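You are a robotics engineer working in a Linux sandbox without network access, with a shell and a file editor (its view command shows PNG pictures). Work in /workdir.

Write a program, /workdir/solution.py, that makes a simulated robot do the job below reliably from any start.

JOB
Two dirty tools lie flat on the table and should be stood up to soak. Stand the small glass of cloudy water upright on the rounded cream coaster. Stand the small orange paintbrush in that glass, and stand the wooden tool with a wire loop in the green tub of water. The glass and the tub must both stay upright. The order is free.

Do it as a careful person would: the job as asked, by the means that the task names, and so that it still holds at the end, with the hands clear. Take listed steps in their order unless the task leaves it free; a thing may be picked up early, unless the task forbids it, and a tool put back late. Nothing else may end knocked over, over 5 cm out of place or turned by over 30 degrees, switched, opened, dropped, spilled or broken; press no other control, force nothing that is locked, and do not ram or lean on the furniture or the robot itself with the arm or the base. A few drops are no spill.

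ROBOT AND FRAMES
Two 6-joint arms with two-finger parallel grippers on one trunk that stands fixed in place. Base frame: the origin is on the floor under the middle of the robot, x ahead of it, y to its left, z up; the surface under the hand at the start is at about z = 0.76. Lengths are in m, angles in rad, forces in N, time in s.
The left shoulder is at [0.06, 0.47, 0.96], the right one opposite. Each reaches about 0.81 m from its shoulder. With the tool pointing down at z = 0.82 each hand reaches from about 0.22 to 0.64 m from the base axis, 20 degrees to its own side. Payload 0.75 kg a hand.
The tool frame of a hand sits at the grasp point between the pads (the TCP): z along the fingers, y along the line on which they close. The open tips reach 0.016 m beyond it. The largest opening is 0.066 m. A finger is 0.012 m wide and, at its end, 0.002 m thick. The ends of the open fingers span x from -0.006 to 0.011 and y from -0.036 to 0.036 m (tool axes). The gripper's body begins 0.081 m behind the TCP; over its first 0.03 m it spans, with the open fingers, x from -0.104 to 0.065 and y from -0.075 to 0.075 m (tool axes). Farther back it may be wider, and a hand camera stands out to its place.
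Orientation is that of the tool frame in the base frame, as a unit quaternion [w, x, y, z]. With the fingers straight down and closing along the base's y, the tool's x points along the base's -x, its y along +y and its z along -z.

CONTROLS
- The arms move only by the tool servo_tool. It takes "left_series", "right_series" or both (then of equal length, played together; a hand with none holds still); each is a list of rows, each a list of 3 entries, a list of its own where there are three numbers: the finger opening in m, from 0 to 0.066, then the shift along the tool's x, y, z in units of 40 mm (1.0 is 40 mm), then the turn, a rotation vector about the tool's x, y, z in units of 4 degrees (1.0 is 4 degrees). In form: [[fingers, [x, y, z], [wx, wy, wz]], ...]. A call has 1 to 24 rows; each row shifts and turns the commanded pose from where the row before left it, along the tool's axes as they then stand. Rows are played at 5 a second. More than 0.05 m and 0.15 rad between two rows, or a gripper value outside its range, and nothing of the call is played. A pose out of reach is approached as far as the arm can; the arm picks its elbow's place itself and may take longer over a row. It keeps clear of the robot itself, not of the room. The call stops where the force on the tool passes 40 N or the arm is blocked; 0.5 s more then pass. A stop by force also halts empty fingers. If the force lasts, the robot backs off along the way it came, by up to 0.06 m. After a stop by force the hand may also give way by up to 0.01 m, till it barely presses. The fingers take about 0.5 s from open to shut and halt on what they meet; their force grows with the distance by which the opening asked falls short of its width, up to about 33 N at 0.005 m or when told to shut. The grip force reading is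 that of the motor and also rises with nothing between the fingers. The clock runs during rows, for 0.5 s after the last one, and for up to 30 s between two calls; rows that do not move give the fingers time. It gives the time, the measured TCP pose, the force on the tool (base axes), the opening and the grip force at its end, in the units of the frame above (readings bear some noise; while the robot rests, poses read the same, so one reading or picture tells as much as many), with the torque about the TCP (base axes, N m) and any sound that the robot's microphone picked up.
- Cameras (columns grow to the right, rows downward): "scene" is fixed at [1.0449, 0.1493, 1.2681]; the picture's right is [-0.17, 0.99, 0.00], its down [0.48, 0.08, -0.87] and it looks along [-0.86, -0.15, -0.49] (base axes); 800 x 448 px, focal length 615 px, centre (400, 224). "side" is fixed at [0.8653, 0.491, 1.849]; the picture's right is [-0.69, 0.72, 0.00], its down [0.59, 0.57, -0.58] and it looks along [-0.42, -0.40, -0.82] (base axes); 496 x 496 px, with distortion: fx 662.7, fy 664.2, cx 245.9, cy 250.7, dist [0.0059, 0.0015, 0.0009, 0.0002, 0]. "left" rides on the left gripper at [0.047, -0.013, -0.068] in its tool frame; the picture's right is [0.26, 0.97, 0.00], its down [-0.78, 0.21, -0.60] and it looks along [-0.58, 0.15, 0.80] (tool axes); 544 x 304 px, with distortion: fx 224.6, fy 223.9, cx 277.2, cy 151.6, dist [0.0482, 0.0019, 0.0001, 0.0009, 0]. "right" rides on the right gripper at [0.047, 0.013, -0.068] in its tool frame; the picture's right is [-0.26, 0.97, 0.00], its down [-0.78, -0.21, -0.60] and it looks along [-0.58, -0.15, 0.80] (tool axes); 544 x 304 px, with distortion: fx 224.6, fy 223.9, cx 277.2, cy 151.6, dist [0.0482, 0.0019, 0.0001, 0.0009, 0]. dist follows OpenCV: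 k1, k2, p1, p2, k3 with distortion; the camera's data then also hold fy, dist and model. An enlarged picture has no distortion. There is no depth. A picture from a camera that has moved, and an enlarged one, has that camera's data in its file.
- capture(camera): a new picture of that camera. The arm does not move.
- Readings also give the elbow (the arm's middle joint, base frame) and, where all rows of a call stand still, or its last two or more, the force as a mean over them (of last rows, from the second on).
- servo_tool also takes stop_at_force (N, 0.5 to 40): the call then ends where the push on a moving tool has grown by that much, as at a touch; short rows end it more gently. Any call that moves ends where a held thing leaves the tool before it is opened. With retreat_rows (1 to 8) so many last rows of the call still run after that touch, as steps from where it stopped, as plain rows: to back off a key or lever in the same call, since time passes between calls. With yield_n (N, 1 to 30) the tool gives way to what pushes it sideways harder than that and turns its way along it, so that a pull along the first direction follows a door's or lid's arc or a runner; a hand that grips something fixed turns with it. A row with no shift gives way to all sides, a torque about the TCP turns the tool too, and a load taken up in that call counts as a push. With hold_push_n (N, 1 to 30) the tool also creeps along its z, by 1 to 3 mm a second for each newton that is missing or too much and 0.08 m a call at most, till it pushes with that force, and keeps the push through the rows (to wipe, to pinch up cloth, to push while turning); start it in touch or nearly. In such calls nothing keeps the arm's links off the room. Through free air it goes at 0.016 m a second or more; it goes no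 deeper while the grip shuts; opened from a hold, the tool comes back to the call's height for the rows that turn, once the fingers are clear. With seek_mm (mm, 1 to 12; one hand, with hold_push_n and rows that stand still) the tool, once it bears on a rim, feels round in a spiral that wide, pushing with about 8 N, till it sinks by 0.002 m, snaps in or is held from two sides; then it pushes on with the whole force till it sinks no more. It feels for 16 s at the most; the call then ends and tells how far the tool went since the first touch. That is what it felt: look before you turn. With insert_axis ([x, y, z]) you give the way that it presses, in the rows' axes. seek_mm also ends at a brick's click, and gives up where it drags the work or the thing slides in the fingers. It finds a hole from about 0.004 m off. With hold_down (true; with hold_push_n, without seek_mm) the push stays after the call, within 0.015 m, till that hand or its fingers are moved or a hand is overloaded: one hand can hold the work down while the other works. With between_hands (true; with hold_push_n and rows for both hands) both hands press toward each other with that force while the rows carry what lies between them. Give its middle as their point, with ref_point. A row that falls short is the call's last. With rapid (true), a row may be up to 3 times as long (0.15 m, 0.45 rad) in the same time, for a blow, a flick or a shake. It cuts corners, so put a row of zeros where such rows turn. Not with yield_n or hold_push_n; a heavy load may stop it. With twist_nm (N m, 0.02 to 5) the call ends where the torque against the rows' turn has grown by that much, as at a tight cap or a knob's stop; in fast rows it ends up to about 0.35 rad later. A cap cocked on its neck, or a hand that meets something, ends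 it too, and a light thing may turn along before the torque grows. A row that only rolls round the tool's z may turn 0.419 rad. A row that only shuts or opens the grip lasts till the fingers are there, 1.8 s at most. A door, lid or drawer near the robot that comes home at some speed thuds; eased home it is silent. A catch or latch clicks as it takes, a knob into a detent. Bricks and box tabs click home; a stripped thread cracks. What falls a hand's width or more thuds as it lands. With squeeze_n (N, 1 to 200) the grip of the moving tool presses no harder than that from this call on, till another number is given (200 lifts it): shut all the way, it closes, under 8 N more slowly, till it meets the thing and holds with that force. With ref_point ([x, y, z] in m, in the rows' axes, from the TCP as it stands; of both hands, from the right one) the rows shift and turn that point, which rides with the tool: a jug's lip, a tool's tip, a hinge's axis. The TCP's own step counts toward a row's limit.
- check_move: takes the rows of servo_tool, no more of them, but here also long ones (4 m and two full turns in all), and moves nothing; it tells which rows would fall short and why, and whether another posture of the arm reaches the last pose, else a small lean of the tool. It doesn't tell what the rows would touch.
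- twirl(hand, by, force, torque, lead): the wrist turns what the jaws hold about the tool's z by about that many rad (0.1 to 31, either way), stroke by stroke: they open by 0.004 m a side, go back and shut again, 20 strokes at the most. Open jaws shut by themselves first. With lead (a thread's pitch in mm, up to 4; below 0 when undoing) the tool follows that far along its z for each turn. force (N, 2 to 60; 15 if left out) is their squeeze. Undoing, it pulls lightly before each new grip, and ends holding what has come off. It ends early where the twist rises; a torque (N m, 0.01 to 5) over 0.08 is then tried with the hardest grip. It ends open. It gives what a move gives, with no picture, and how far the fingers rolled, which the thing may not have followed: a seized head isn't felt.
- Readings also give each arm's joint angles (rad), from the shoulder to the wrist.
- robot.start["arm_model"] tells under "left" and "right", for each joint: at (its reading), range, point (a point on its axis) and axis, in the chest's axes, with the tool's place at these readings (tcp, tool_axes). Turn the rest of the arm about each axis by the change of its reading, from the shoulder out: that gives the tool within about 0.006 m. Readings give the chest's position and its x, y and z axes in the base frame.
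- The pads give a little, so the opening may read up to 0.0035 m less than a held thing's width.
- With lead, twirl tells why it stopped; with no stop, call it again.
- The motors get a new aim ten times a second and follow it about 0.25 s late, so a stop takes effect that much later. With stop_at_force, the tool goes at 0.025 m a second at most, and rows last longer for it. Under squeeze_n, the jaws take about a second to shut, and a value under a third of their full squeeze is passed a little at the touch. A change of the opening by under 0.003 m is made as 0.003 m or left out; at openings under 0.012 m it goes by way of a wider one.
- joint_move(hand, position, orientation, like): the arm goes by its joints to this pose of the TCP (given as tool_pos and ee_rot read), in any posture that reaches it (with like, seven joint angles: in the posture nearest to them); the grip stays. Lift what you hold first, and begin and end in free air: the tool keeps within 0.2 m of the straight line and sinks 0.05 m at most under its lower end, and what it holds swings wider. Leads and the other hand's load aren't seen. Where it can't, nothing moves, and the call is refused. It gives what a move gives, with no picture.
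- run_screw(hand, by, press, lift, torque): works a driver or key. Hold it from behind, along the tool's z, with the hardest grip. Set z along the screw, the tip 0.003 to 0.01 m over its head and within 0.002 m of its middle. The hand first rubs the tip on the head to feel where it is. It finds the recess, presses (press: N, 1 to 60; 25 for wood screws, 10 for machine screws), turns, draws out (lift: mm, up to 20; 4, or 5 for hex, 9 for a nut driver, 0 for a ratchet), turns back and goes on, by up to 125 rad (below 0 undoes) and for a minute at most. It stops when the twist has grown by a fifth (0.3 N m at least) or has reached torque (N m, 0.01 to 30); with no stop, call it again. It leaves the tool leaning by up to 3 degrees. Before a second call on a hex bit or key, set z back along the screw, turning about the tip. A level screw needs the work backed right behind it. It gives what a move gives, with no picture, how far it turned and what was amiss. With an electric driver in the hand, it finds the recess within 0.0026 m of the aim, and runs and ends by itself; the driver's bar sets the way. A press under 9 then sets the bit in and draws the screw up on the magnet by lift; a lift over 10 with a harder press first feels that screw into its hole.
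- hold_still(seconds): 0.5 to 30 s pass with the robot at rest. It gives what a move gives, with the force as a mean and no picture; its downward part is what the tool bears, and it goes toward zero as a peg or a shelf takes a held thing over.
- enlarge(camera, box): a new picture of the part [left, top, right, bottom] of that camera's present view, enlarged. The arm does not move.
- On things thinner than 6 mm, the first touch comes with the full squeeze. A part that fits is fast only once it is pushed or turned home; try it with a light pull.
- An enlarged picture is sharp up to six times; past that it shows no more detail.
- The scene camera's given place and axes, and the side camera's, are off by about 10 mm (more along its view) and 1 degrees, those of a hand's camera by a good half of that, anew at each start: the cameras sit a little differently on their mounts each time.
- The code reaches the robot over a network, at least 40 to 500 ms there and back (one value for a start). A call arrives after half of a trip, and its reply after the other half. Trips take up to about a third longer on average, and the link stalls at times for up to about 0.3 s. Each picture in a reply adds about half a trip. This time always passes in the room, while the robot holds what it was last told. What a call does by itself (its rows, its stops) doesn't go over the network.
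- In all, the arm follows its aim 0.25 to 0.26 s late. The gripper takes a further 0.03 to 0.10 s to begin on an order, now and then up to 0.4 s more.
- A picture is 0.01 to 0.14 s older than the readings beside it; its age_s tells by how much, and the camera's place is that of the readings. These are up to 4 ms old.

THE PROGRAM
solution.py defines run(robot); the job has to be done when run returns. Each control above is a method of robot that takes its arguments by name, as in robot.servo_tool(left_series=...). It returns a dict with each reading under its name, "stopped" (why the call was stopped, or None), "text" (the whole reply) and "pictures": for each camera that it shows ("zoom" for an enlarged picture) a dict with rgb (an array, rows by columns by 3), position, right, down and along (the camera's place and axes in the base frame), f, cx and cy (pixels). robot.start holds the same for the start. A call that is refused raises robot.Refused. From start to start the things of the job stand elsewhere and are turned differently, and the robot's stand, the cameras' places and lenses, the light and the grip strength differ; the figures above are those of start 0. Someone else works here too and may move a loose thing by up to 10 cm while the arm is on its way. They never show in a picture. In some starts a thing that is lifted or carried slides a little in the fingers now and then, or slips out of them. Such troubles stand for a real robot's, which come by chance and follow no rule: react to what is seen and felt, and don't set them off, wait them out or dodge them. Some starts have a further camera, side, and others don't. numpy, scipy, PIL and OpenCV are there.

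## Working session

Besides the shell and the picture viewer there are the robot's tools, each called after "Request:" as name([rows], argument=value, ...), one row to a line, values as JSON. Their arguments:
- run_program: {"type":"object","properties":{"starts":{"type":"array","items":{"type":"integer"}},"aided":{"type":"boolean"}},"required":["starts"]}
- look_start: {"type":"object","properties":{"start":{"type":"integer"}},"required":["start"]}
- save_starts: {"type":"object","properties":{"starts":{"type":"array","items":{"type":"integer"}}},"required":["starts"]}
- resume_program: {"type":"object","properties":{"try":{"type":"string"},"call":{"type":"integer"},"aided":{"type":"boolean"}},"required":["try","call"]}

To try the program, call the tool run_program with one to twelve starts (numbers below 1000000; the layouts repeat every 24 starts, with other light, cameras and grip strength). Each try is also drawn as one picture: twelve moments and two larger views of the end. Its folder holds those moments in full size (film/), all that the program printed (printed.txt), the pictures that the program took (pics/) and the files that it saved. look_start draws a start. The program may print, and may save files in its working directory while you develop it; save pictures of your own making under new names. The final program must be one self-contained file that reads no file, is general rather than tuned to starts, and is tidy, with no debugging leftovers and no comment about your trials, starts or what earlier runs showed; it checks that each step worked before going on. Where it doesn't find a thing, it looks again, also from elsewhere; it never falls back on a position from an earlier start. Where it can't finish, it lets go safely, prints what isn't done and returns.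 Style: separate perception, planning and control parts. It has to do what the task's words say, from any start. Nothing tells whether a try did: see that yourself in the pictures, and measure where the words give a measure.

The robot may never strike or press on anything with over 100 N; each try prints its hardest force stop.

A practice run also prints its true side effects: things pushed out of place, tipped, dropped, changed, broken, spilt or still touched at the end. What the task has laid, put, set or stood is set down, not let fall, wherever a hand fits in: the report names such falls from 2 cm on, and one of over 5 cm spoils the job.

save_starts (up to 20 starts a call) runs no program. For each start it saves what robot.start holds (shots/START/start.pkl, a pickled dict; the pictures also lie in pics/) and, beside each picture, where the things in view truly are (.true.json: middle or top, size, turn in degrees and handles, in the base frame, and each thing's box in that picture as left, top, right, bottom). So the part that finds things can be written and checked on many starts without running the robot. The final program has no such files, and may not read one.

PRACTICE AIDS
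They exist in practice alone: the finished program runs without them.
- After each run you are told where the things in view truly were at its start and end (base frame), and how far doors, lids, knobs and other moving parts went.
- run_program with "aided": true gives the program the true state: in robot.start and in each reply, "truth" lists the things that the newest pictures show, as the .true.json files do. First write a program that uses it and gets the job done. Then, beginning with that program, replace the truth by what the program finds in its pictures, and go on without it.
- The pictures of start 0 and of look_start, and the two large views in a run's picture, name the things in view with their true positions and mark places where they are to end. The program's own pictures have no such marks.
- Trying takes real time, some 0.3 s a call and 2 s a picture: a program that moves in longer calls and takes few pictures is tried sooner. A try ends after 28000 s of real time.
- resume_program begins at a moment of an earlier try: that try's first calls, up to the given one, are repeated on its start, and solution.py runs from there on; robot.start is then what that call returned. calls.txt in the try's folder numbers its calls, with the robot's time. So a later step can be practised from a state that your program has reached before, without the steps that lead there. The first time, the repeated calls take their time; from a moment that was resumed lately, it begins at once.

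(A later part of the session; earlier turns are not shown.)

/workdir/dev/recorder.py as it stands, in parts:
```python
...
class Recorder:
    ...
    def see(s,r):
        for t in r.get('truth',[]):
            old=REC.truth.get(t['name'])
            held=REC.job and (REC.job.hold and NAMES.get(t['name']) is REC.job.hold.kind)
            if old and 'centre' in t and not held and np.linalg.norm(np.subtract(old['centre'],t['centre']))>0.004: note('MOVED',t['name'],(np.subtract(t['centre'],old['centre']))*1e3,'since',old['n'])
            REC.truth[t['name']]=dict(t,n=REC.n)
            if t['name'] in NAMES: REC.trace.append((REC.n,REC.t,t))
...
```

```bash
cd /workdir/runs && for s in 9 10; do echo == $s; cut -c1-150 014_start$s/notes.txt; done
```

```text
== 9
[0 0s] MOVED used paper towel [-10.  24.   5.] since 0
[1 5s] MOVED used paper towel [ 10. -24.  -5.] since 1
[2 6s] MOVED used paper towel [-10.  24.   5.] since 1
[2 6s] MOVED used paper towel [ 10. -24.  -5.] since 2
[3 10s] MOVED used paper towel [-10.  24.   5.] since 2
[3 10s] MOVED used paper towel [ 10. -24.  -5.] since 3
[4 11s] MOVED used paper towel [-10.  24.   5.] since 3
[4 11s] MOVED used paper towel [ 10. -24.  -5.] since 4
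[5 11s] MOVED used paper towel [-10.  24.   5.] since 4
[5 11s] MOVED used paper towel [ 10. -24.  -5.] since 5
[6 11s] MOVED used paper towel [-10.  24.   5.] since 5
[6 11s] MOVED used paper towel [ 10. -24.  -5.] since 6
[7 11s] MOVED used paper towel [-10.  24.   5.] since 6
[7 11s] MOVED used paper towel [ 10. -24.  -5.] since 7
[8 11s] MOVED used paper towel [-10.  24.   5.] since 7
[8 11s] MOVED used paper towel [ 10. -24.  -5.] since 8
[9 11s] MOVED used paper towel [-10.  24.   5.] since 8
[9 11s] MOVED used paper towel [ 10. -24.  -5.] since 9
[10 11s] MOVED used paper towel [-10.  24.   5.] since 9
[10 11s] MOVED used paper towel [ 10. -24.  -5.] since 10
[11 11s] MOVED used paper towel [-10.  24.   5.] since 10
[11 11s] MOVED used paper towel [ 10. -24.  -5.] since 11
[12 11s] MOVED used paper towel [-10.  24.   5.] since 11
[12 11s] MOVED used paper towel [ 10. -24.  -5.] since 12
[13 11s] MOVED used paper towel [-10.  24.   5.] since 12
[13 11s] MOVED used paper towel [ 10. -24.  -5.] since 13
[14 11s] MOVED used paper towel [-10.  24.   5.] since 13
[14 11s] MOVED used paper towel [ 10. -24.  -5.] since 14
[15 11s] MOVED used paper towel [-10.  24.   5.] since 14
[15 11s] MOVED used paper towel [ 10. -24.  -5.] since 15
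[16 18s] MOVED used paper towel [-10.  24.   5.] since 16
[17 19s] MOVED used paper towel [ 10. -24.  -5.] since 16
[17 19s] MOVED used paper towel [-10.  24.   5.] since 17
[18 19s] MOVED used paper towel [ 10. -24.  -5.] since 17
[18 19s] MOVED used paper towel [-10.  24.   5.] since 18
[19 19s] MOVED used paper towel [ 10. -24.  -5.] since 18
[19 19s] MOVED used paper towel [-10.  24.   5.] since 19
[20 19s] MOVED used paper towel [ 10. -24.  -5.] since 19
[20 19s] MOVED used paper towel [-10.  24.   5.] since 20
[21 19s] MOVED used paper towel [ 10. -24.  -5.] since 20
[21 19s] MOVED used paper towel [-10.  24.   5.] since 21
[22 22s] MOVED used paper towel [ 10. -24.  -5.] since 21
[22 22s] MOVED used paper towel [-10.  24.   5.] since 22
[23 23s] MOVED used paper towel [ 10. -24.  -5.] since 22
[23 23s] MOVED used paper towel [-10.  24.   5.] since 23
[24 23s] MOVED used paper towel [ 10. -24.  -5.] since 23
[24 23s] MOVED used paper towel [-10.  24.   5.] since 24
[25 23s] MOVED used paper towel [ 10. -24.  -5.] since 24
[25 23s] MOVED used paper towel [-10.  24.   5.] since 25
[26 23s] MOVED used paper towel [ 10. -24.  -5.] since 25
[26 23s] MOVED used paper towel [-10.  24.   5.] since 26
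[27 23s] MOVED used paper towel [ 10. -24.  -5.] since 26
[27 23s] MOVED used paper towel [-10.  24.   5.] since 27
[28 27s] MOVED used paper towel [ 10. -24.  -5.] since 27
[32 32s] MOVED used paper towel [-10.  24.   5.] since 32
[33 36s] MOVED used paper towel [ 10. -24.  -5.] since 32
[33 36s] MOVED used paper towel [-10.  24.   5.] since 33
[34 36s] MOVED used paper towel [ 10. -24.  -5.] since 33
[34 36s] MOVED used paper towel [-10.  24.   5.] since 34
[35 36s] MOVED used paper towel [ 10. -24.  -5.] since 34
[35 36s] MOVED used paper towel [-10.  24.   5.] since 35
[36 36s] MOVED used paper towel [ 10. -24.  -5.] since 35
[36 36s] MOVED used paper towel [-10.  24.   5.] since 36
[37 36s] MOVED used paper towel [ 10. -24.  -5.] since 36
[37 36s] MOVED used paper towel [-10.  24.   5.] since 37
[38 36s] MOVED used paper towel [ 10. -24.  -5.] since 37
[38 36s] MOVED used paper towel [-10.  24.   5.] since 38
[39 41s] MOVED used paper towel [ 10. -24.  -5.] since 38
[39 41s] MOVED used paper towel [-10.  24.   5.] since 39
[40 42s] MOVED used paper towel [ 10. -24.  -5.] since 39
[40 42s] MOVED used paper towel [-10.  24.   5.] since 40
[41 42s] MOVED used paper towel [ 10. -24.  -5.] since 40
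[41 42s] MOVED used paper towel [-10.  24.   5.] since 41
[42 42s] MOVED used paper towel [ 10. -24.  -5.] since 41
[42 42s] MOVED used paper towel [-10.  24.   5.] since 42
[43 42s] MOVED used paper towel [ 10. -24.  -5.] since 42
[43 42s] MOVED used paper towel [-10.  24.   5.] since 43
[44 42s] MOVED used paper towel [ 10. -24.  -5.] since 43
[44 42s] MOVED used paper towel [-10.  24.   5.] since 44
[45 47s] MOVED used paper towel [ 10. -24.  -5.] since 44
[45 47s] MOVED used paper towel [-10.  24.   5.] since 45
[46 48s] MOVED used paper towel [ 10. -24.  -5.] since 45
[46 48s] MOVED used paper towel [-10.  24.   5.] since 46
[47 48s] MOVED used paper towel [ 10. -24.  -5.] since 46
[47 48s] MOVED used paper towel [-10.  24.   5.] since 47
[48 48s] MOVED used paper towel [ 10. -24.  -5.] since 47
[48 48s] MOVED used paper towel [-10.  24.   5.] since 48
[49 48s] MOVED used paper towel [ 10. -24.  -5.] since 48
[49 48s] MOVED used paper towel [-10.  24.   5.] since 49
[50 48s] MOVED used paper towel [ 10. -24.  -5.] since 49
[50 48s] MOVED used paper towel [-10.  24.   5.] since 50
[51 52s] MOVED used paper towel [ 10. -24.  -5.] since 50
[51 52s] MOVED used paper towel [-10.  24.   5.] since 51
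[52 53s] MOVED used paper towel [ 10. -24.  -5.] since 51
[52 53s] MOVED used paper towel [-10.  24.   5.] since 52
[53 53s] MOVED used paper towel [ 10. -24.  -5.] since 52
[53 53s] MOVED used paper towel [-10.  24.   5.] since 53
[54 53s] MOVED used paper towel [ 10. -24.  -5.] since 53
[54 53s] MOVED used paper towel [-10.  24.   5.] since 54
[55 53s] MOVED used paper towel [ 10. -24.  -5.] since 54
[55 53s] MOVED used paper towel [-10.  24.   5.] since 55
[56 53s] MOVED used paper towel [ 10. -24.  -5.] since 55
[56 53s] MOVED used paper towel [-10.  24.   5.] since 56
[57 56s] MOVED used paper towel [ 10. -24.  -5.] since 57
[58 57s] MOVED used paper towel [-10.  24.   5.] since 57
[58 57s] MOVED used paper towel [ 10. -24.  -5.] since 58
[59 62s] MOVED used paper towel [-10.  24.   5.] since 58
[59 62s] MOVED used paper towel [ 10. -24.  -5.] since 59
[60 63s] MOVED used paper towel [-10.  24.   5.] since 59
[60 63s] MOVED used paper towel [ 10. -24.  -5.] since 60
[61 63s] MOVED used paper towel [-10.  24.   5.] since 60
[61 63s] MOVED used paper towel [ 10. -24.  -5.] since 61
[62 63s] MOVED used paper towel [-10.  24.   5.] since 61
[62 63s] MOVED used paper towel [ 10. -24.  -5.] since 62
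[63 63s] MOVED used paper towel [-10.  24.   5.] since 62
[63 63s] MOVED used paper towel [ 10. -24.  -5.] since 63
[64 63s] MOVED used paper towel [-10.  24.   5.] since 63
[64 63s] MOVED used paper towel [ 10. -24.  -5.] since 64
[65 66s] MOVED used paper towel [-10.  24.   5.] since 64
[65 66s] MOVED used paper towel [ 10. -24.  -5.] since 65
[66 67s] MOVED used paper towel [-10.  24.   5.] since 65
[66 67s] MOVED used paper towel [ 10. -24.  -5.] since 66
[67 67s] MOVED used paper towel [-10.  24.   5.] since 66
[67 67s] MOVED used paper towel [ 10. -24.  -5.] since 67
[68 67s] MOVED used paper towel [-10.  24.   5.] since 67
[68 67s] MOVED used paper towel [ 10. -24.  -5.] since 68
[69 67s] MOVED used paper towel [-10.  24.   5.] since 68
[69 67s] MOVED used paper towel [ 10. -24.  -5.] since 69
[70 67s] MOVED used paper towel [-10.  24.   5.] since 69
[70 67s] MOVED used paper towel [ 10. -24.  -5.] since 70
[71 71s] MOVED used paper towel [-10.  24.   5.] since 70
[75 76s] MOVED used paper towel [ 10. -24.  -5.] since 75
[76 79s] MOVED used paper towel [-10.  24.   5.] since 75
[76 79s] MOVED used paper towel [ 10. -24.  -5.] since 76
[77 80s] MOVED used paper towel [-10.  24.   5.] since 76
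[77 80s] MOVED used paper towel [ 10. -24.  -5.] since 77
[78 80s] MOVED used paper towel [-10.  24.   5.] since 77
[78 80s] MOVED used paper towel [ 10. -24.  -5.] since 78
[79 80s] MOVED used paper towel [-10.  24.   5.] since 78
[79 80s] MOVED used paper towel [ 10. -24.  -5.] since 79
[80 80s] MOVED used paper towel [-10.  24.   5.] since 79
[80 80s] MOVED used paper towel [ 10. -24.  -5.] since 80
[81 80s] MOVED used paper towel [-10.  24.   5.] since 80
[81 80s] MOVED used paper towel [ 10. -24.  -5.] since 81
[82 84s] MOVED used paper towel [-10.  24.   5.] since 81
[82 84s] MOVED used paper towel [ 10. -24.  -5.] since 82
[83 85s] MOVED used paper towel [-10.  24.   5.] since 82
[83 85s] MOVED used paper towel [ 10. -24.  -5.] since 83
[84 85s] MOVED used paper towel [-10.  24.   5.] since 83
[84 85s] MOVED used paper towel [ 10. -24.  -5.] since 84
[85 85s] MOVED used paper towel [-10.  24.   5.] since 84
[85 85s] MOVED used paper towel [ 10. -24.  -5.] since 85
[86 85s] MOVED used paper towel [-10.  24.   5.] since 85
[86 85s] MOVED used paper towel [ 10. -24.  -5.] since 86
[87 85s] MOVED used paper towel [-10.  24.   5.] since 86
[87 85s] MOVED used paper towel [ 10. -24.  -5.] since 87
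[88 91s] MOVED used paper towel [-10.  24.   5.] since 87
[94 96s] MOVED used paper towel [ 10. -24.  -5.] since 94
[95 96s] MOVED used paper towel [-10.  24.   5.] since 94
[95 96s] MOVED used paper towel [ 10. -24.  -5.] since 95
[96 96s] MOVED used paper towel [-10.  24.   5.] since 95
[96 96s] MOVED used paper towel [ 10. -24.  -5.] since 96
[97 96s] MOVED used paper towel [-10.  24.   5.] since 96
[97 96s] MOVED used paper towel [ 10. -24.  -5.] since 97
[98 96s] MOVED used paper towel [-10.  24.   5.] since 97
[98 96s] MOVED used paper towel [ 10. -24.  -5.] since 98
[99 96s] MOVED used paper towel [-10.  24.   5.] since 98
[99 96s] MOVED used paper towel [ 10. -24.  -5.] since 99
[100 100s] MOVED used paper towel [-10.  24.   5.] since 99
[100 100s] MOVED used paper towel [ 10. -24.  -5.] since 100
[101 101s] MOVED used paper towel [-10.  24.   5.] since 100
[101 101s] MOVED used paper towel [ 10. -24.  -5.] since 101
[101 101s] fit {'scene': 1, 'side': 1, 'left': 6, 'right': 6}
[101 101s] L0 wide tub nv 16 cert 1.93 at [556.2  48.9 792.5] err [ 0.2 -7.1  0. ] 0.00
[101 101s] L1 wide coast nv 16 cert 1.76 at [329.6 -22.3 764. ] err [ 1.6 -2.3  0. ] 0.00
[101 101s] L2 wide glass nv 16 cert 2.41 at [ 544.4 -198.6  785. ] err [-3.6 -6.6  0. ] 0.00
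[101 101s] L3 wide wire  nv 16 cert 1.65 at [ 307.7 -310.1  766. ] err [-8.3 -1.1  0. ] 1.30
[101 101s] L4 wide paint nv 16 cert 2.22 at [ 492.4 -274.6  762.7] err [-5.6 -5.6  0. ] 2.47
[101 101s] MOVE glass right  cost 0.53 (0.544 -0.199 0.797 75 4) grip 0.037
[102 124s] MOVED used paper towel [-10.  24.   5.] since 101
[102 124s] MOVED used paper towel [ 10. -24.  -5.] since 102
[103 125s] MOVED used paper towel [-10.  24.   5.] since 102
[103 125s] MOVED used paper towel [ 10. -24.  -5.] since 103
[104 125s] MOVED used paper towel [-10.  24.   5.] since 103
[104 125s] MOVED used paper towel [ 10. -24.  -5.] since 104
[105 125s] MOVED used paper towel [-10.  24.   5.] since 104
[105 125s] MOVED used paper towel [ 10. -24.  -5.] since 105
[106 125s] MOVED used paper towel [-10.  24.   5.] since 105
[106 125s] MOVED used paper towel [ 10. -24.  -5.] since 106
[107 125s] MOVED used paper towel [-10.  24.   5.] since 106
[107 125s] MOVED used paper towel [ 10. -24.  -5.] since 107
[107 125s] L5 near glass nv 4 cert 1.45 shift [-0.5  0.6  0. ] err [-4.  -5.9  0. ] 0.00
[108 127s] MOVED used paper towel [-10.  24.   5.] since 107
[108 127s] MOVED used paper towel [ 10. -24.  -5.] since 108
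[109 130s] MOVED used paper towel [-10.  24.   5.] since 108
[109 130s] MOVED used paper towel [ 10. -24.  -5.] since 109
[110 132s] MOVED used paper towel [-10.  24.   5.] since 109
[110 132s] MOVED used paper towel [ 10. -24.  -5.] since 110
[110 132s] gripped w 41.40 fz 4.10
[111 134s] MOVED used paper towel [-10.  24.   5.] since 110
[111 134s] MOVED used paper towel [ 10. -24.  -5.] since 111
[112 135s] MOVED used paper towel [-10.  24.   5.] since 111
[112 135s] MOVED used paper towel [ 10. -24.  -5.] since 112
[113 135s] MOVED used paper towel [-10.  24.   5.] since 112
[113 135s] MOVED used paper towel [ 10. -24.  -5.] since 113
[114 135s] MOVED used paper towel [-10.  24.   5.] since 113
[114 135s] MOVED used paper towel [ 10. -24.  -5.] since 114
[115 135s] MOVED used paper towel [-10.  24.   5.] since 114
[115 135s] MOVED used paper towel [ 10. -24.  -5.] since 115
[116 135s] MOVED used paper towel [-10.  24.   5.] since 115
[116 135s] MOVED used paper towel [ 10. -24.  -5.] since 116
[116 135s] L6 hand glass nv 4 cert 1.87 shift [-2.1 -0.8 -2.8] 3.51 err [-2.6 -4.9  1.4] 3.66
[117 141s] MOVED used paper towel [-10.  24.   5.] since 116
[123 146s] L7 hand glass nv 4 cert 1.77 shift [ 3.4 -1.6 -2.6] 3.77 err [-0.9 -3.5  2.5] 4.59
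[123 146s] L8 near coast nv 4 cert 1.03 shift [ 0.1 -1.3  0. ] err [ 1.7 -3.5  0. ] 0.00
[125 149s] lower (0.328 -0.022 0.800 75 4) lean 0.40
[130 153s] touched [ 0.8 -1.2  0.4] fz 1.40
[130 153s] lowered True off [ 0.8 -1.2  0.4] fz 1.40
[133 163s] MOVED used paper towel [ 10. -24.  -5.] since 133
[134 164s] MOVED used paper towel [-10.  24.   5.] since 133
[134 164s] MOVED used paper towel [ 10. -24.  -5.] since 134
[135 165s] MOVED used paper towel [-10.  24.   5.] since 134
[135 165s] MOVED used paper towel [ 10. -24.  -5.] since 135
[136 165s] MOVED used paper towel [-10.  24.   5.] since 135
[136 165s] MOVED used paper towel [ 10. -24.  -5.] since 136
[137 165s] MOVED used paper towel [-10.  24.   5.] since 136
[137 165s] MOVED used paper towel [ 10. -24.  -5.] since 137
[138 165s] MOVED used paper towel [-10.  24.   5.] since 137
[138 165s] MOVED used paper towel [ 10. -24.  -5.] since 138
[139 165s] MOVED used paper towel [-10.  24.   5.] since 138
[139 165s] MOVED used paper towel [ 10. -24.  -5.] since 139
[139 165s] L9 near tub nv 4 cert 1.80 shift [-0.7  1.   0. ] err [-0.4 -6.1  0. ] 0.00
[140 165s] MOVED used paper towel [-10.  24.   5.] since 139
[140 165s] MOVED used paper towel [ 10. -24.  -5.] since 140
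[141 165s] MOVED used paper towel [-10.  24.   5.] since 140
[141 165s] MOVED used paper towel [ 10. -24.  -5.] since 141
[142 165s] MOVED used paper towel [-10.  24.   5.] since 141
[142 165s] MOVED used paper towel [ 10. -24.  -5.] since 142
[143 165s] MOVED used paper towel [-10.  24.   5.] since 142
[143 165s] MOVED used paper towel [ 10. -24.  -5.] since 143
[143 165s] L10 near coast nv 4 cert 1.13 shift [-0.1  1.   0. ] err [ 1.6 -2.5  0. ] 0.00
[144 165s] MOVED used paper towel [-10.  24.   5.] since 143
[144 165s] MOVED used paper towel [ 10. -24.  -5.] since 144
[145 165s] MOVED used paper towel [-10.  24.   5.] since 144
[145 165s] MOVED used paper towel [ 10. -24.  -5.] since 145
[146 165s] MOVED used paper towel [-10.  24.   5.] since 145
[146 165s] MOVED used paper towel [ 10. -24.  -5.] since 146
[147 165s] MOVED used paper towel [-10.  24.   5.] since 146
[147 165s] MOVED used paper towel [ 10. -24.  -5.] since 147
[147 165s] L11 near glass nv 4 cert 1.65 shift [-1.9  1.7 -0.4] err [-0.4 -2.1  0. ] 0.00
< truncated lines 252-941 >
...OVED used paper towel [  9. -24.  -5.] since 245
[246 254s] MOVED used paper towel [-9. 24.  5.] since 246
[247 255s] MOVED used paper towel [  9. -24.  -5.] since 246
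[247 255s] MOVED used paper towel [-9. 24.  5.] since 247
[248 256s] MOVED used paper towel [  9. -24.  -5.] since 247
[248 256s] MOVED used paper towel [-9. 24.  5.] since 248
[248 256s] touched [ 1.1 -1.6 -2. ] fz 2.10
[249 263s] MOVED used paper towel [  9. -24.  -5.] since 248
[249 263s] MOVED used paper towel [-9. 24.  5.] since 249
[249 263s] gripped w 10.50 fz 0.40
[250 267s] MOVED used paper towel [  9. -24.  -5.] since 249
[250 267s] MOVED used paper towel [-9. 24.  5.] since 250
[251 267s] MOVED used paper towel [  9. -24.  -5.] since 250
[251 267s] MOVED used paper towel [-9. 24.  5.] since 251
[252 267s] MOVED used paper towel [  9. -24.  -5.] since 251
[252 267s] MOVED used paper towel [-9. 24.  5.] since 252
[253 267s] MOVED used paper towel [  9. -24.  -5.] since 252
[253 267s] MOVED used paper towel [-9. 24.  5.] since 253
[254 267s] MOVED used paper towel [  9. -24.  -5.] since 253
[254 267s] MOVED used paper towel [-9. 24.  5.] since 254
[254 267s] L24 hand wire  nv 4 cert 2.72 shift [-4.6  0.3  4.1] 1.42 err [ 2.   2.4 -1.5] 1.67
[261 273s] L25 hand wire  nv 4 cert 2.39 shift [-3.5  0.3  6.2] 8.17 err [1.3 2.5 1.5] 0.65
[261 273s] L26 near tub nv 4 cert 1.66 shift [ 1.  -0.1  0. ] err [1.8 1.4 0. ] 0.00
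[268 276s] L27 hand wire  nv 4 cert 2.50 shift [-0.1 -1.2 -0.5] 0.54 err [0.8 1.7 1.2] 1.26
[268 276s] L28 near tub nv 4 cert 1.66 shift [-1.  1.  0.] err [0.8 2.4 0. ] 0.00
[271 280s] lower (0.613 0.131 0.870 13 40) lean 32.00
[279 287s] MOVED lid [270. -42. -12.] since 279
[280 287s] MOVED lid [-270.   42.   12.] since 279
[280 287s] L29 hand wire  nv 4 cert 2.40 shift [-3.   1.7 -0.7] 3.81 err [3.8 3.7 4.7] 3.73
[280 287s] L30 near tub nv 4 cert 1.61 shift [0.7 0.1 0. ] err [1.5 2.5 0. ] 0.00
[280 287s] lowered True off [1.2 1.5 0.1] fz 7.40
[281 290s] MOVED wire loop tool [-14.  -6. -13.] since 280
[283 298s] MOVED used paper towel [  9. -24.  -5.] since 254
[283 298s] MOVED used paper towel [-9. 24.  5.] since 283
[284 299s] MOVED used paper towel [  9. -24.  -5.] since 283
[284 299s] MOVED used paper towel [-9. 24.  5.] since 284
[285 300s] MOVED used paper towel [  9. -24.  -5.] since 284
[285 300s] MOVED used paper towel [-9. 24.  5.] since 285
[286 300s] MOVED used paper towel [  9. -24.  -5.] since 285
[286 300s] MOVED used paper towel [-9. 24.  5.] since 286
[287 300s] MOVED used paper towel [  9. -24.  -5.] since 286
[287 300s] MOVED used paper towel [-9. 24.  5.] since 287
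[288 300s] MOVED used paper towel [  9. -24.  -5.] since 287
[288 300s] MOVED used paper towel [-9. 24.  5.] since 288
[289 300s] MOVED used paper towel [  9. -24.  -5.] since 288
[289 300s] MOVED used paper towel [-9. 24.  5.] since 289
[289 300s] L31 near tub nv 4 cert 1.70 shift [-0.6  0.6  0. ] err [1.  3.1 0. ] 0.00
[290 300s] MOVED used paper towel [  9. -24.  -5.] since 289
[290 300s] MOVED used paper towel [-9. 24.  5.] since 290
[291 300s] MOVED used paper towel [  9. -24.  -5.] since 290
[291 300s] MOVED used paper towel [-9. 24.  5.] since 291
[292 300s] MOVED used paper towel [  9. -24.  -5.] since 291
[292 300s] MOVED used paper towel [-9. 24.  5.] since 292
[293 300s] MOVED used paper towel [  9. -24.  -5.] since 292
[293 300s] MOVED used paper towel [-9. 24.  5.] since 293
[293 300s] L32 near coast nv 4 cert 1.08 shift [-0.1 -0.1  0. ] err [ 2.4 -2.9  0. ] 0.00
[294 300s] MOVED used paper towel [  9. -24.  -5.] since 293
[294 300s] MOVED used paper towel [-9. 24.  5.] since 294
[295 300s] MOVED used paper towel [  9. -24.  -5.] since 294
[295 300s] MOVED used paper towel [-9. 24.  5.] since 295
[296 300s] MOVED used paper towel [  9. -24.  -5.] since 295
[296 300s] MOVED used paper towel [-9. 24.  5.] since 296
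[297 300s] MOVED used paper towel [  9. -24.  -5.] since 296
[297 300s] MOVED used paper towel [-9. 24.  5.] since 297
[297 300s] L33 near glass nv 4 cert 2.37 shift [ 0.6 -0.2  0. ] err [1.  0.5 0. ] 0.00
[298 300s] MOVED used paper towel [  9. -24.  -5.] since 297
[298 300s] MOVED used paper towel [-9. 24.  5.] since 298
[299 300s] MOVED used paper towel [  9. -24.  -5.] since 298
[299 300s] MOVED used paper towel [-9. 24.  5.] since 299
[300 300s] MOVED used paper towel [  9. -24.  -5.] since 299
[300 300s] MOVED used paper towel [-9. 24.  5.] since 300
[301 300s] MOVED used paper towel [  9. -24.  -5.] since 300
[301 300s] MOVED used paper towel [-9. 24.  5.] since 301
[302 300s] MOVED used paper towel [  9. -24.  -5.] since 301
[302 300s] MOVED used paper towel [-9. 24.  5.] since 302
[302 300s] L34 near wire  nv 4 cert 1.72 shift [-16.6  -8.2 -14.6] err [1.2 1.6 3. ] 1.76
[303 300s] MOVED used paper towel [  9. -24.  -5.] since 302
[303 300s] MOVED used paper towel [-9. 24.  5.] since 303
[304 300s] MOVED used paper towel [  9. -24.  -5.] since 303
[304 300s] MOVED used paper towel [-9. 24.  5.] since 304
[305 300s] MOVED used paper towel [  9. -24.  -5.] since 304
[305 300s] MOVED used paper towel [-9. 24.  5.] since 305
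[306 300s] MOVED used paper towel [  9. -24.  -5.] since 305
[306 300s] MOVED used paper towel [-9. 24.  5.] since 306
[306 300s] L35 near paint nv 4 cert 1.01 shift [-1.  0.  0.] err [0.3 0.1 0. ] 1.37
[306 300s] MOVE paint right  cost 1.24 (0.346 -0.086 0.777 179 -8) grip 0.074
[307 309s] MOVED used paper towel [  9. -24.  -5.] since 306
[307 309s] MOVED used paper towel [-9. 24.  5.] since 307
[308 312s] MOVED used paper towel [  9. -24.  -5.] since 307
[308 312s] MOVED used paper towel [-9. 24.  5.] since 308
[309 313s] MOVED used paper towel [  9. -24.  -5.] since 308
[309 313s] MOVED used paper towel [-9. 24.  5.] since 309
[310 313s] MOVED used paper towel [  9. -24.  -5.] since 309
[310 313s] MOVED used paper towel [-9. 24.  5.] since 310
[311 313s] MOVED used paper towel [  9. -24.  -5.] since 310
[311 313s] MOVED used paper towel [-9. 24.  5.] since 311
[312 313s] MOVED used paper towel [  9. -24.  -5.] since 311
[312 313s] MOVED used paper towel [-9. 24.  5.] since 312
[313 313s] MOVED used paper towel [  9. -24.  -5.] since 312
[313 313s] MOVED used paper towel [-9. 24.  5.] since 313
[313 313s] L36 near paint nv 4 cert 1.22 shift [1.  1.5 0. ] err [1.2 1.6 0. ] 0.96
[314 315s] MOVED used paper towel [  9. -24.  -5.] since 313
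[314 315s] MOVED used paper towel [-9. 24.  5.] since 314
[315 318s] MOVED used paper towel [  9. -24.  -5.] since 314
[315 318s] MOVED used paper towel [-9. 24.  5.] since 315
[316 318s] MOVED used paper towel [  9. -24.  -5.] since 315
[316 318s] MOVED used paper towel [-9. 24.  5.] since 316
[317 319s] MOVED used paper towel [  9. -24.  -5.] since 316
[317 319s] MOVED used paper towel [-9. 24.  5.] since 317
[318 320s] MOVED used paper towel [  9. -24.  -5.] since 317
[318 320s] MOVED used paper towel [-9. 24.  5.] since 318
[319 321s] MOVED used paper towel [  9. -24.  -5.] since 318
[319 321s] MOVED used paper towel [-9. 24.  5.] since 319
[320 322s] MOVED used paper towel [  9. -24.  -5.] since 319
[320 322s] MOVED used paper towel [-9. 24.  5.] since 320
[321 322s] MOVED used paper towel [  9. -24.  -5.] since 320
[321 322s] MOVED used paper towel [-9. 24.  5.] since 321
[321 322s] touched [3.5 1.6 1. ] fz 1.10
[322 325s] MOVED used paper towel [  9. -24.  -5.] since 321
[322 325s] MOVED used paper towel [-9. 24.  5.] since 322
[322 325s] gripped w 3.60 fz 1.20
[323 327s] MOVED used paper towel [  9. -24.  -5.] since 322
[323 327s] MOVED used paper towel [-9. 24.  5.] since 323
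[324 327s] MOVED used paper towel [  9. -24.  -5.] since 323
[324 327s] MOVED used paper towel [-9. 24.  5.] since 324
[325 327s] MOVED used paper towel [  9. -24.  -5.] since 324
[325 327s] MOVED used paper towel [-9. 24.  5.] since 325
[326 327s] MOVED used paper towel [  9. -24.  -5.] since 325
[326 327s] MOVED used paper towel [-9. 24.  5.] since 326
[327 327s] MOVED used paper towel [  9. -24.  -5.] since 326
[327 327s] MOVED used paper towel [-9. 24.  5.] since 327
[327 327s] L37 hand paint nv 4 cert 2.96 shift [-3.6 -0.3 -0.4] 1.72 err [1.1 1.5 0.4] 1.50
[328 331s] MOVED used paper towel [  9. -24.  -5.] since 327
[328 331s] MOVED used paper towel [-9. 24.  5.] since 328
[329 335s] MOVED used paper towel [  9. -24.  -5.] since 328
[329 335s] MOVED used paper towel [-9. 24.  5.] since 329
[330 335s] MOVED used paper towel [  9. -24.  -5.] since 329
[330 335s] MOVED used paper towel [-9. 24.  5.] since 330
[331 335s] MOVED used paper towel [  9. -24.  -5.] since 330
[331 335s] MOVED used paper towel [-9. 24.  5.] since 331
[332 335s] MOVED used paper towel [  9. -24.  -5.] since 331
[332 335s] MOVED used paper towel [-9. 24.  5.] since 332
[333 335s] MOVED used paper towel [  9. -24.  -5.] since 332
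[333 335s] MOVED used paper towel [-9. 24.  5.] since 333
[334 335s] MOVED used paper towel [  9. -24.  -5.] since 333
[334 335s] MOVED used paper towel [-9. 24.  5.] since 334
[334 335s] L38 hand paint nv 4 cert 4.64 shift [-0.2 -0.4  2.4] 2.23 err [ 0.8  1.2 -0.6] 2.45
[334 335s] L39 near glass nv 4 cert 2.50 shift [ 0.3 -1.2  0. ] err [ 1.4 -0.6  0. ] 0.00
[335 338s] MOVED used paper towel [  9. -24.  -5.] since 334
[335 338s] MOVED used paper towel [-9. 24.  5.] since 335
[336 339s] MOVED used paper towel [  9. -24.  -5.] since 335
[336 339s] MOVED used paper towel [-9. 24.  5.] since 336
[337 339s] MOVED used paper towel [  9. -24.  -5.] since 336
[337 339s] MOVED used paper towel [-9. 24.  5.] since 337
[338 339s] MOVED used paper towel [  9. -24.  -5.] since 337
[338 339s] MOVED used paper towel [-9. 24.  5.] since 338
[339 339s] MOVED used paper towel [  9. -24.  -5.] since 338
[339 339s] MOVED used paper towel [-9. 24.  5.] since 339
[340 339s] MOVED used paper towel [  9. -24.  -5.] since 339
[340 339s] MOVED used paper towel [-9. 24.  5.] since 340
[340 339s] L40 hand paint nv 4 cert 4.81 shift [ 0.9  0.8 -0. ] 1.16 err [ 1.9  0.9 -0.7] 4.19
[340 339s] L41 near glass nv 4 cert 2.35 shift [-0.   0.2  0. ] err [ 1.4 -0.4  0. ] 0.00
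[341 341s] MOVED used paper towel [  9. -24.  -5.] since 340
[341 341s] MOVED used paper towel [-9. 24.  5.] since 341
[342 342s] MOVED used paper towel [  9. -24.  -5.] since 341
[342 342s] MOVED used paper towel [-9. 24.  5.] since 342
[342 342s] lower (0.349 0.002 0.848 122 58) lean 23.00
[343 345s] MOVED used paper towel [  9. -24.  -5.] since 342
[343 345s] MOVED used paper towel [-9. 24.  5.] since 343
[344 346s] MOVED used paper towel [  9. -24.  -5.] since 343
[344 346s] MOVED used paper towel [-9. 24.  5.] since 344
[345 347s] MOVED used paper towel [  9. -24.  -5.] since 344
[345 347s] MOVED used paper towel [-9. 24.  5.] since 345
[346 347s] MOVED used paper towel [  9. -24.  -5.] since 345
[346 347s] MOVED used paper towel [-9. 24.  5.] since 346
[347 347s] MOVED used paper towel [  9. -24.  -5.] since 346
[347 347s] MOVED used paper towel [-9. 24.  5.] since 347
[348 347s] MOVED used paper towel [  9. -24.  -5.] since 347
[348 347s] MOVED used paper towel [-9. 24.  5.] since 348
[349 347s] MOVED used paper towel [  9. -24.  -5.] since 348
[349 347s] MOVED used paper towel [-9. 24.  5.] since 349
[349 347s] L42 hand paint nv 4 cert 4.59 shift [ 0.   0.3 -1.2] 3.58 err [ 1.  -0.2 -0.8] 4.28
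[349 347s] L43 near glass nv 4 cert 2.48 shift [0.1 1.3 0. ] err [1.5 0.9 0. ] 0.00
[349 347s] lowered True off [ 0.9 -0.3 -1.5] fz -6.30
[350 351s] MOVED small paintbrush [-1. -2. -6.] since 349
[350 351s] MOVED used paper towel [  9. -24.  -5.] since 349
[350 351s] MOVED used paper towel [-9. 24.  5.] since 350
[351 353s] MOVED used paper towel [  9. -24.  -5.] since 350
[351 353s] MOVED used paper towel [-9. 24.  5.] since 351
[352 358s] MOVED used paper towel [  9. -24.  -5.] since 351
[352 358s] MOVED used paper towel [-9. 24.  5.] since 352
[353 360s] MOVED used paper towel [  9. -24.  -5.] since 352
[353 360s] MOVED used paper towel [-9. 24.  5.] since 353
[354 361s] MOVED used paper towel [  9. -24.  -5.] since 353
[354 361s] MOVED used paper towel [-9. 24.  5.] since 354
[355 361s] MOVED used paper towel [  9. -24.  -5.] since 354
[355 361s] MOVED used paper towel [-9. 24.  5.] since 355
[356 361s] MOVED used paper towel [  9. -24.  -5.] since 355
[356 361s] MOVED used paper towel [-9. 24.  5.] since 356
[357 361s] MOVED used paper towel [  9. -24.  -5.] since 356
[357 361s] MOVED used paper towel [-9. 24.  5.] since 357
[358 361s] MOVED used paper towel [  9. -24.  -5.] since 357
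[358 361s] MOVED used paper towel [-9. 24.  5.] since 358
[358 361s] L44 near tub nv 4 cert 1.71 shift [-0.1 -0.5  0. ] err [0.8 2.6 0. ] 0.00
[359 361s] MOVED used paper towel [  9. -24.  -5.] since 358
[359 361s] MOVED used paper towel [-9. 24.  5.] since 359
[360 361s] MOVED used paper towel [  9. -24.  -5.] since 359
[360 361s] MOVED used paper towel [-9. 24.  5.] since 360
[361 361s] MOVED used paper towel [  9. -24.  -5.] since 360
[361 361s] MOVED used paper towel [-9. 24.  5.] since 361
[362 361s] MOVED used paper towel [  9. -24.  -5.] since 361
[362 361s] MOVED used paper towel [-9. 24.  5.] since 362
[362 361s] L45 near coast nv 4 cert 1.39 shift [ 0.2 -0.3  0. ] err [ 2.5 -3.1  0. ] 0.00
[363 361s] MOVED used paper towel [  9. -24.  -5.] since 362
[363 361s] MOVED used paper towel [-9. 24.  5.] since 363
[364 361s] MOVED used paper towel [  9. -24.  -5.] since 363
[364 361s] MOVED used paper towel [-9. 24.  5.] since 364
[365 361s] MOVED used paper towel [  9. -24.  -5.] since 364
[365 361s] MOVED used paper towel [-9. 24.  5.] since 365
[366 361s] MOVED used paper towel [  9. -24.  -5.] since 365
[366 361s] MOVED used paper towel [-9. 24.  5.] since 366
[366 361s] L46 near glass nv 4 cert 2.23 shift [-0.7  0.1  0. ] err [0.8 1.  0. ] 0.00
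[367 361s] MOVED used paper towel [  9. -24.  -5.] since 366
[367 361s] MOVED used paper towel [-9. 24.  5.] since 367
[368 361s] MOVED used paper towel [  9. -24.  -5.] since 367
[368 361s] MOVED used paper towel [-9. 24.  5.] since 368
[369 361s] MOVED used paper towel [  9. -24.  -5.] since 368
[369 361s] MOVED used paper towel [-9. 24.  5.] since 369
[370 361s] MOVED used paper towel [  9. -24.  -5.] since 369
[370 361s] MOVED used paper towel [-9. 24.  5.] since 370
[370 361s] L47 near wire  nv 4 cert 1.74 shift [-1.9 -1.1 -1.8] err [-0.6  0.5  1.2] 1.93
[371 361s] MOVED used paper towel [  9. -24.  -5.] since 370
[371 361s] MOVED used paper towel [-9. 24.  5.] since 371
[372 361s] MOVED used paper towel [  9. -24.  -5.] since 371
[372 361s] MOVED used paper towel [-9. 24.  5.] since 372
[373 361s] MOVED used paper towel [  9. -24.  -5.] since 372
[373 361s] MOVED used paper towel [-9. 24.  5.] since 373
[374 361s] MOVED used paper towel [  9. -24.  -5.] since 373
[374 361s] MOVED used paper towel [-9. 24.  5.] since 374
[374 361s] L48 near paint nv 4 cert 1.92 shift [-1.1 -1.6 -3.8] err [0.9 0.2 1.4] 2.15
[374 361s] end [('glass', 0), ('clay ', 0), ('paint', 59), ('oop t', 42), ('eclai', 0)]
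```

```bash
cd /workdir/runs && for s in 11 14; do echo == $s; cut -c1-150 014_start$s/notes.txt | head -24; done
```

```text
== 11
[0 0s] MOVED used paper towel [-10.  24.   5.] since 0
[1 5s] MOVED used paper towel [ 10. -24.  -5.] since 0
[1 5s] MOVED used paper towel [-10.  24.   5.] since 1
[2 6s] MOVED used paper towel [ 10. -24.  -5.] since 1
[2 6s] MOVED used paper towel [-10.  24.   5.] since 2
[3 10s] MOVED used paper towel [ 10. -24.  -5.] since 2
[3 10s] MOVED used paper towel [-10.  24.   5.] since 3
[4 11s] MOVED used paper towel [ 10. -24.  -5.] since 3
[4 11s] MOVED used paper towel [-10.  24.   5.] since 4
[5 11s] MOVED used paper towel [ 10. -24.  -5.] since 4
[5 11s] MOVED used paper towel [-10.  24.   5.] since 5
[6 11s] MOVED used paper towel [ 10. -24.  -5.] since 5
[6 11s] MOVED used paper towel [-10.  24.   5.] since 6
[7 11s] MOVED used paper towel [ 10. -24.  -5.] since 6
[7 11s] MOVED used paper towel [-10.  24.   5.] since 7
[8 11s] MOVED used paper towel [ 10. -24.  -5.] since 7
[8 11s] MOVED used paper towel [-10.  24.   5.] since 8
[9 11s] MOVED used paper towel [ 10. -24.  -5.] since 8
[9 11s] MOVED used paper towel [-10.  24.   5.] since 9
[10 18s] MOVED used paper towel [ 10. -24.  -5.] since 9
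[10 18s] MOVED used paper towel [-10.  24.   5.] since 10
[11 19s] MOVED used paper towel [ 10. -24.  -5.] since 10
[11 19s] MOVED used paper towel [-10.  24.   5.] since 11
[12 19s] MOVED used paper towel [ 10. -24.  -5.] since 11
== 14
[0 0s] MOVED used paper towel [-9. 24.  5.] since 0
[1 5s] MOVED used paper towel [  9. -24.  -5.] since 0
[1 5s] MOVED used paper towel [-9. 24.  5.] since 1
[2 5s] MOVED used paper towel [  9. -24.  -5.] since 1
[2 5s] MOVED used paper towel [-9. 24.  5.] since 2
[3 10s] MOVED used paper towel [  9. -24.  -5.] since 2
[3 10s] MOVED used paper towel [-9. 24.  5.] since 3
[4 11s] MOVED used paper towel [  9. -24.  -5.] since 3
[4 11s] MOVED used paper towel [-9. 24.  5.] since 4
[5 11s] MOVED used paper towel [  9. -24.  -5.] since 4
[5 11s] MOVED used paper towel [-9. 24.  5.] since 5
[6 11s] MOVED used paper towel [  9. -24.  -5.] since 5
[6 11s] MOVED used paper towel [-9. 24.  5.] since 6
[7 11s] MOVED used paper towel [  9. -24.  -5.] since 6
[7 11s] MOVED used paper towel [-9. 24.  5.] since 7
[8 11s] MOVED used paper towel [  9. -24.  -5.] since 7
[8 11s] MOVED used paper towel [-9. 24.  5.] since 8
[9 11s] MOVED used paper towel [  9. -24.  -5.] since 8
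[9 11s] MOVED used paper towel [-9. 24.  5.] since 9
[10 11s] MOVED used paper towel [  9. -24.  -5.] since 9
[10 11s] MOVED used paper towel [-9. 24.  5.] since 10
[11 11s] MOVED used paper towel [  9. -24.  -5.] since 10
[11 11s] MOVED used paper towel [-9. 24.  5.] since 11
[12 11s] MOVED used paper towel [  9. -24.  -5.] since 11
```

```bash
cd /workdir/dev && sed -i "s/if old and 'centre' in t and not held and/if old and 'centre' in t and t['name'] not in('used paper towel','lid') and not held and/" recorder.py && sed -i '/MOVED used paper\|MOVED lid/d' ../runs/014_*/notes.txt && cat > n.sh <<'P'
#!/bin/bash
# n.sh run [grep pattern] : compact notes
grep -E "${2:-.}" /workdir/runs/$1/notes.txt | sed 's/  */ /g; s/\[ /[/g; s/ \]/]/g' | cut -c1-130 | head -${3:-45}
P
chmod +x n.sh; ./n.sh 014_start9 'MOVE|LET|lower|touched|STOP|NONE'; echo; ./n.sh 014_start10 'MOVE|LET|lower|touched|STOP|NONE|hand (glass|wire)|L[0-9]+ near (coast|tub)' 32; echo;  ./n.sh 014_start14 'hand glass|coast|near glass|lower.* (0.8|0.7)0|touched' 10
```

```text
[101 101s] MOVE glass right cost 0.53 (0.544 -0.199 0.797 75 4) grip 0.037
[125 149s] lower (0.328 -0.022 0.800 75 4) lean 0.40
[130 153s] touched [0.8 -1.2 0.4] fz 1.40
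[130 153s] lowered True off [0.8 -1.2 0.4] fz 1.40
[154 165s] MOVE paint right cost 0.98 (0.478 -0.300 0.777 59 8) grip 0.074
[172 189s] touched [1.1 0.8 1.6] fz 1.00
[187 213s] lower (0.320 -0.016 0.847 -49 -59) lean 23.00
[193 217s] lowered True off [0.9 0.5 -1.] fz 5.80
[194 220s] MOVED small paintbrush [1. 1. -4.] since 193
[218 234s] MOVE wire right cost 1.85 (0.264 -0.314 0.777 3 -8) grip 0.114
[235 257s] touched [1.5 0.3 -0.7] fz -2.20
[277 289s] LET_GO <run_path>.Setback: no clear way for the right arm
[324 342s] touched [6. 2.7 2.3] fz 2.80
[325 344s] MOVED wire loop tool [-1. -1. -5.] since 324
[350 357s] MOVE wire left cost 1.79 (0.454 -0.043 0.777 -60 24) grip 0.120
[365 380s] touched [0.8 -1.9 0.9] fz 1.00
[392 406s] lower (0.596 0.038 0.878 -196 -44) lean 23.00
[400 412s] lowered True off [0.5 0.3 1.] fz 0.40
[401 416s] MOVED wire loop tool [-16. 4. -19.] since 400

[98 96s] MOVE glass left cost 0.68 (0.468 0.019 0.797 -45 11) grip 0.037
[117 136s] L6 hand glass nv 4 cert 2.65 shift [-3.1 -0.7 -4.6] 1.79 err [1.3 1.3 -0.5] 1.62
[123 141s] L7 hand glass nv 4 cert 1.80 shift [0.3 0. -0.5] 1.80 err [1.2 1.1 -0.6] 1.56
[123 141s] L8 near coast nv 4 cert 1.08 shift [-2.1 -1.6 0.] err [0.4 -2.7 0.] 0.00
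[125 143s] lower (0.351 -0.001 0.799 -45 11) lean 0.65
[133 150s] touched [1.9 -1.4 -0.3] fz 2.50
[133 150s] lowered True off [1.9 -1.4 -0.3] fz 2.50
[142 162s] L9 near tub nv 4 cert 1.75 shift [0.7 -0.4 0.] err [1.3 0.8 0.] 0.00
[146 162s] L10 near coast nv 4 cert 1.10 shift [1.9 0. 0.] err [2.4 -2.7 0.] 0.00
[158 162s] MOVE wire left cost 0.97 (0.234 -0.067 0.777 -92 8) grip 0.116
[167 181s] MOVED wire loop tool [13. 60. -1.] since 166
[175 187s] touched [1.5 -1.3 -2.] fz 3.50
[182 193s] L15 hand wire nv 4 cert 3.80 shift [63.7 -1.9 -9.5] 2.84 err [0.8 2.8 0.4] 2.88
[182 193s] LET_GO <run_path>.Setback: no place for the wire loop tool
[189 200s] L16 hand wire nv 4 cert 4.24 shift [0.2 0.3 -0.5] 0.80 err [-0. 3.3 0.3] 2.36
[195 206s] L17 hand wire nv 4 cert 2.53 shift [-1.8 2.3 1.5] 1.72 err [2.5 0.4 0.3] 2.72
[197 211s] lower (0.276 0.048 0.777 -137 8) lean 90.00
[205 218s] touched [0.7 -2.4 0.5] fz 3.20
[205 218s] lowered True off [0.7 -2.4 0.5] fz 3.20
[214 230s] L18 near tub nv 4 cert 1.75 shift [-0.5 0.7 0.] err [0.8 1.4 0.] 0.00
[218 230s] L19 near coast nv 4 cert 1.09 shift [0.1 -0.2 0.] err [2.5 -2.8 0.] 0.00
[230 230s] MOVE wire left cost 0.76 (0.320 0.087 0.777 46 -8) grip 0.116
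[248 256s] touched [1.1 -1.6 -2.] fz 2.10
[254 267s] L24 hand wire nv 4 cert 2.72 shift [-4.6 0.3 4.1] 1.42 err [2. 2.4 -1.5] 1.67
[261 273s] L25 hand wire nv 4 cert 2.39 shift [-3.5 0.3 6.2] 8.17 err [1.3 2.5 1.5] 0.65
[261 273s] L26 near tub nv 4 cert 1.66 shift [1. -0.1 0.] err [1.8 1.4 0.] 0.00
[268 276s] L27 hand wire nv 4 cert 2.50 shift [-0.1 -1.2 -0.5] 0.54 err [0.8 1.7 1.2] 1.26
[268 276s] L28 near tub nv 4 cert 1.66 shift [-1. 1. 0.] err [0.8 2.4 0.] 0.00
[271 280s] lower (0.613 0.131 0.870 13 40) lean 32.00
[280 287s] L29 hand wire nv 4 cert 2.40 shift [-3. 1.7 -0.7] 3.81 err [3.8 3.7 4.7] 3.73
[280 287s] L30 near tub nv 4 cert 1.61 shift [0.7 0.1 0.] err [1.5 2.5 0.] 0.00
[280 287s] lowered True off [1.2 1.5 0.1] fz 7.40

[100 96s] L1 wide coast nv 16 cert 1.53 at [309.4 147.2 764.] err [1.4 1.2 0.] 0.00
[107 123s] L5 near glass nv 4 cert 1.80 shift [0.2 0. 0.] err [0.8 6.1 0.] 0.00
[117 134s] L6 hand glass nv 4 cert 2.24 shift [-1.1 -0.6 -1.4] 1.50 err [0.9 6.4 0.8] 1.60
[124 143s] L7 hand glass nv 4 cert 1.38 shift [2.4 0.6 -0.9] 1.03 err [-0.7 3.5 0.] 0.66
[124 143s] L8 near coast nv 4 cert 0.89 shift [3.5 -1.4 0.] err [5. -0.2 0.] 0.00
[125 145s] lower (0.312 0.146 0.803 -0 31) lean 0.10
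[136 154s] touched [2.2 0. 0.5] fz -1.30
[149 165s] L10 near coast nv 4 cert 0.88 shift [-1.7 0.7 0.] err [3.3 0.5 0.] 0.00
[153 165s] L11 near glass nv 4 cert 2.30 shift [0.4 0.4 -0.5] err [-1.2 4.1 0.] 0.00
[176 186s] touched [-0.1 0.7 -1.8] fz 0.60
```

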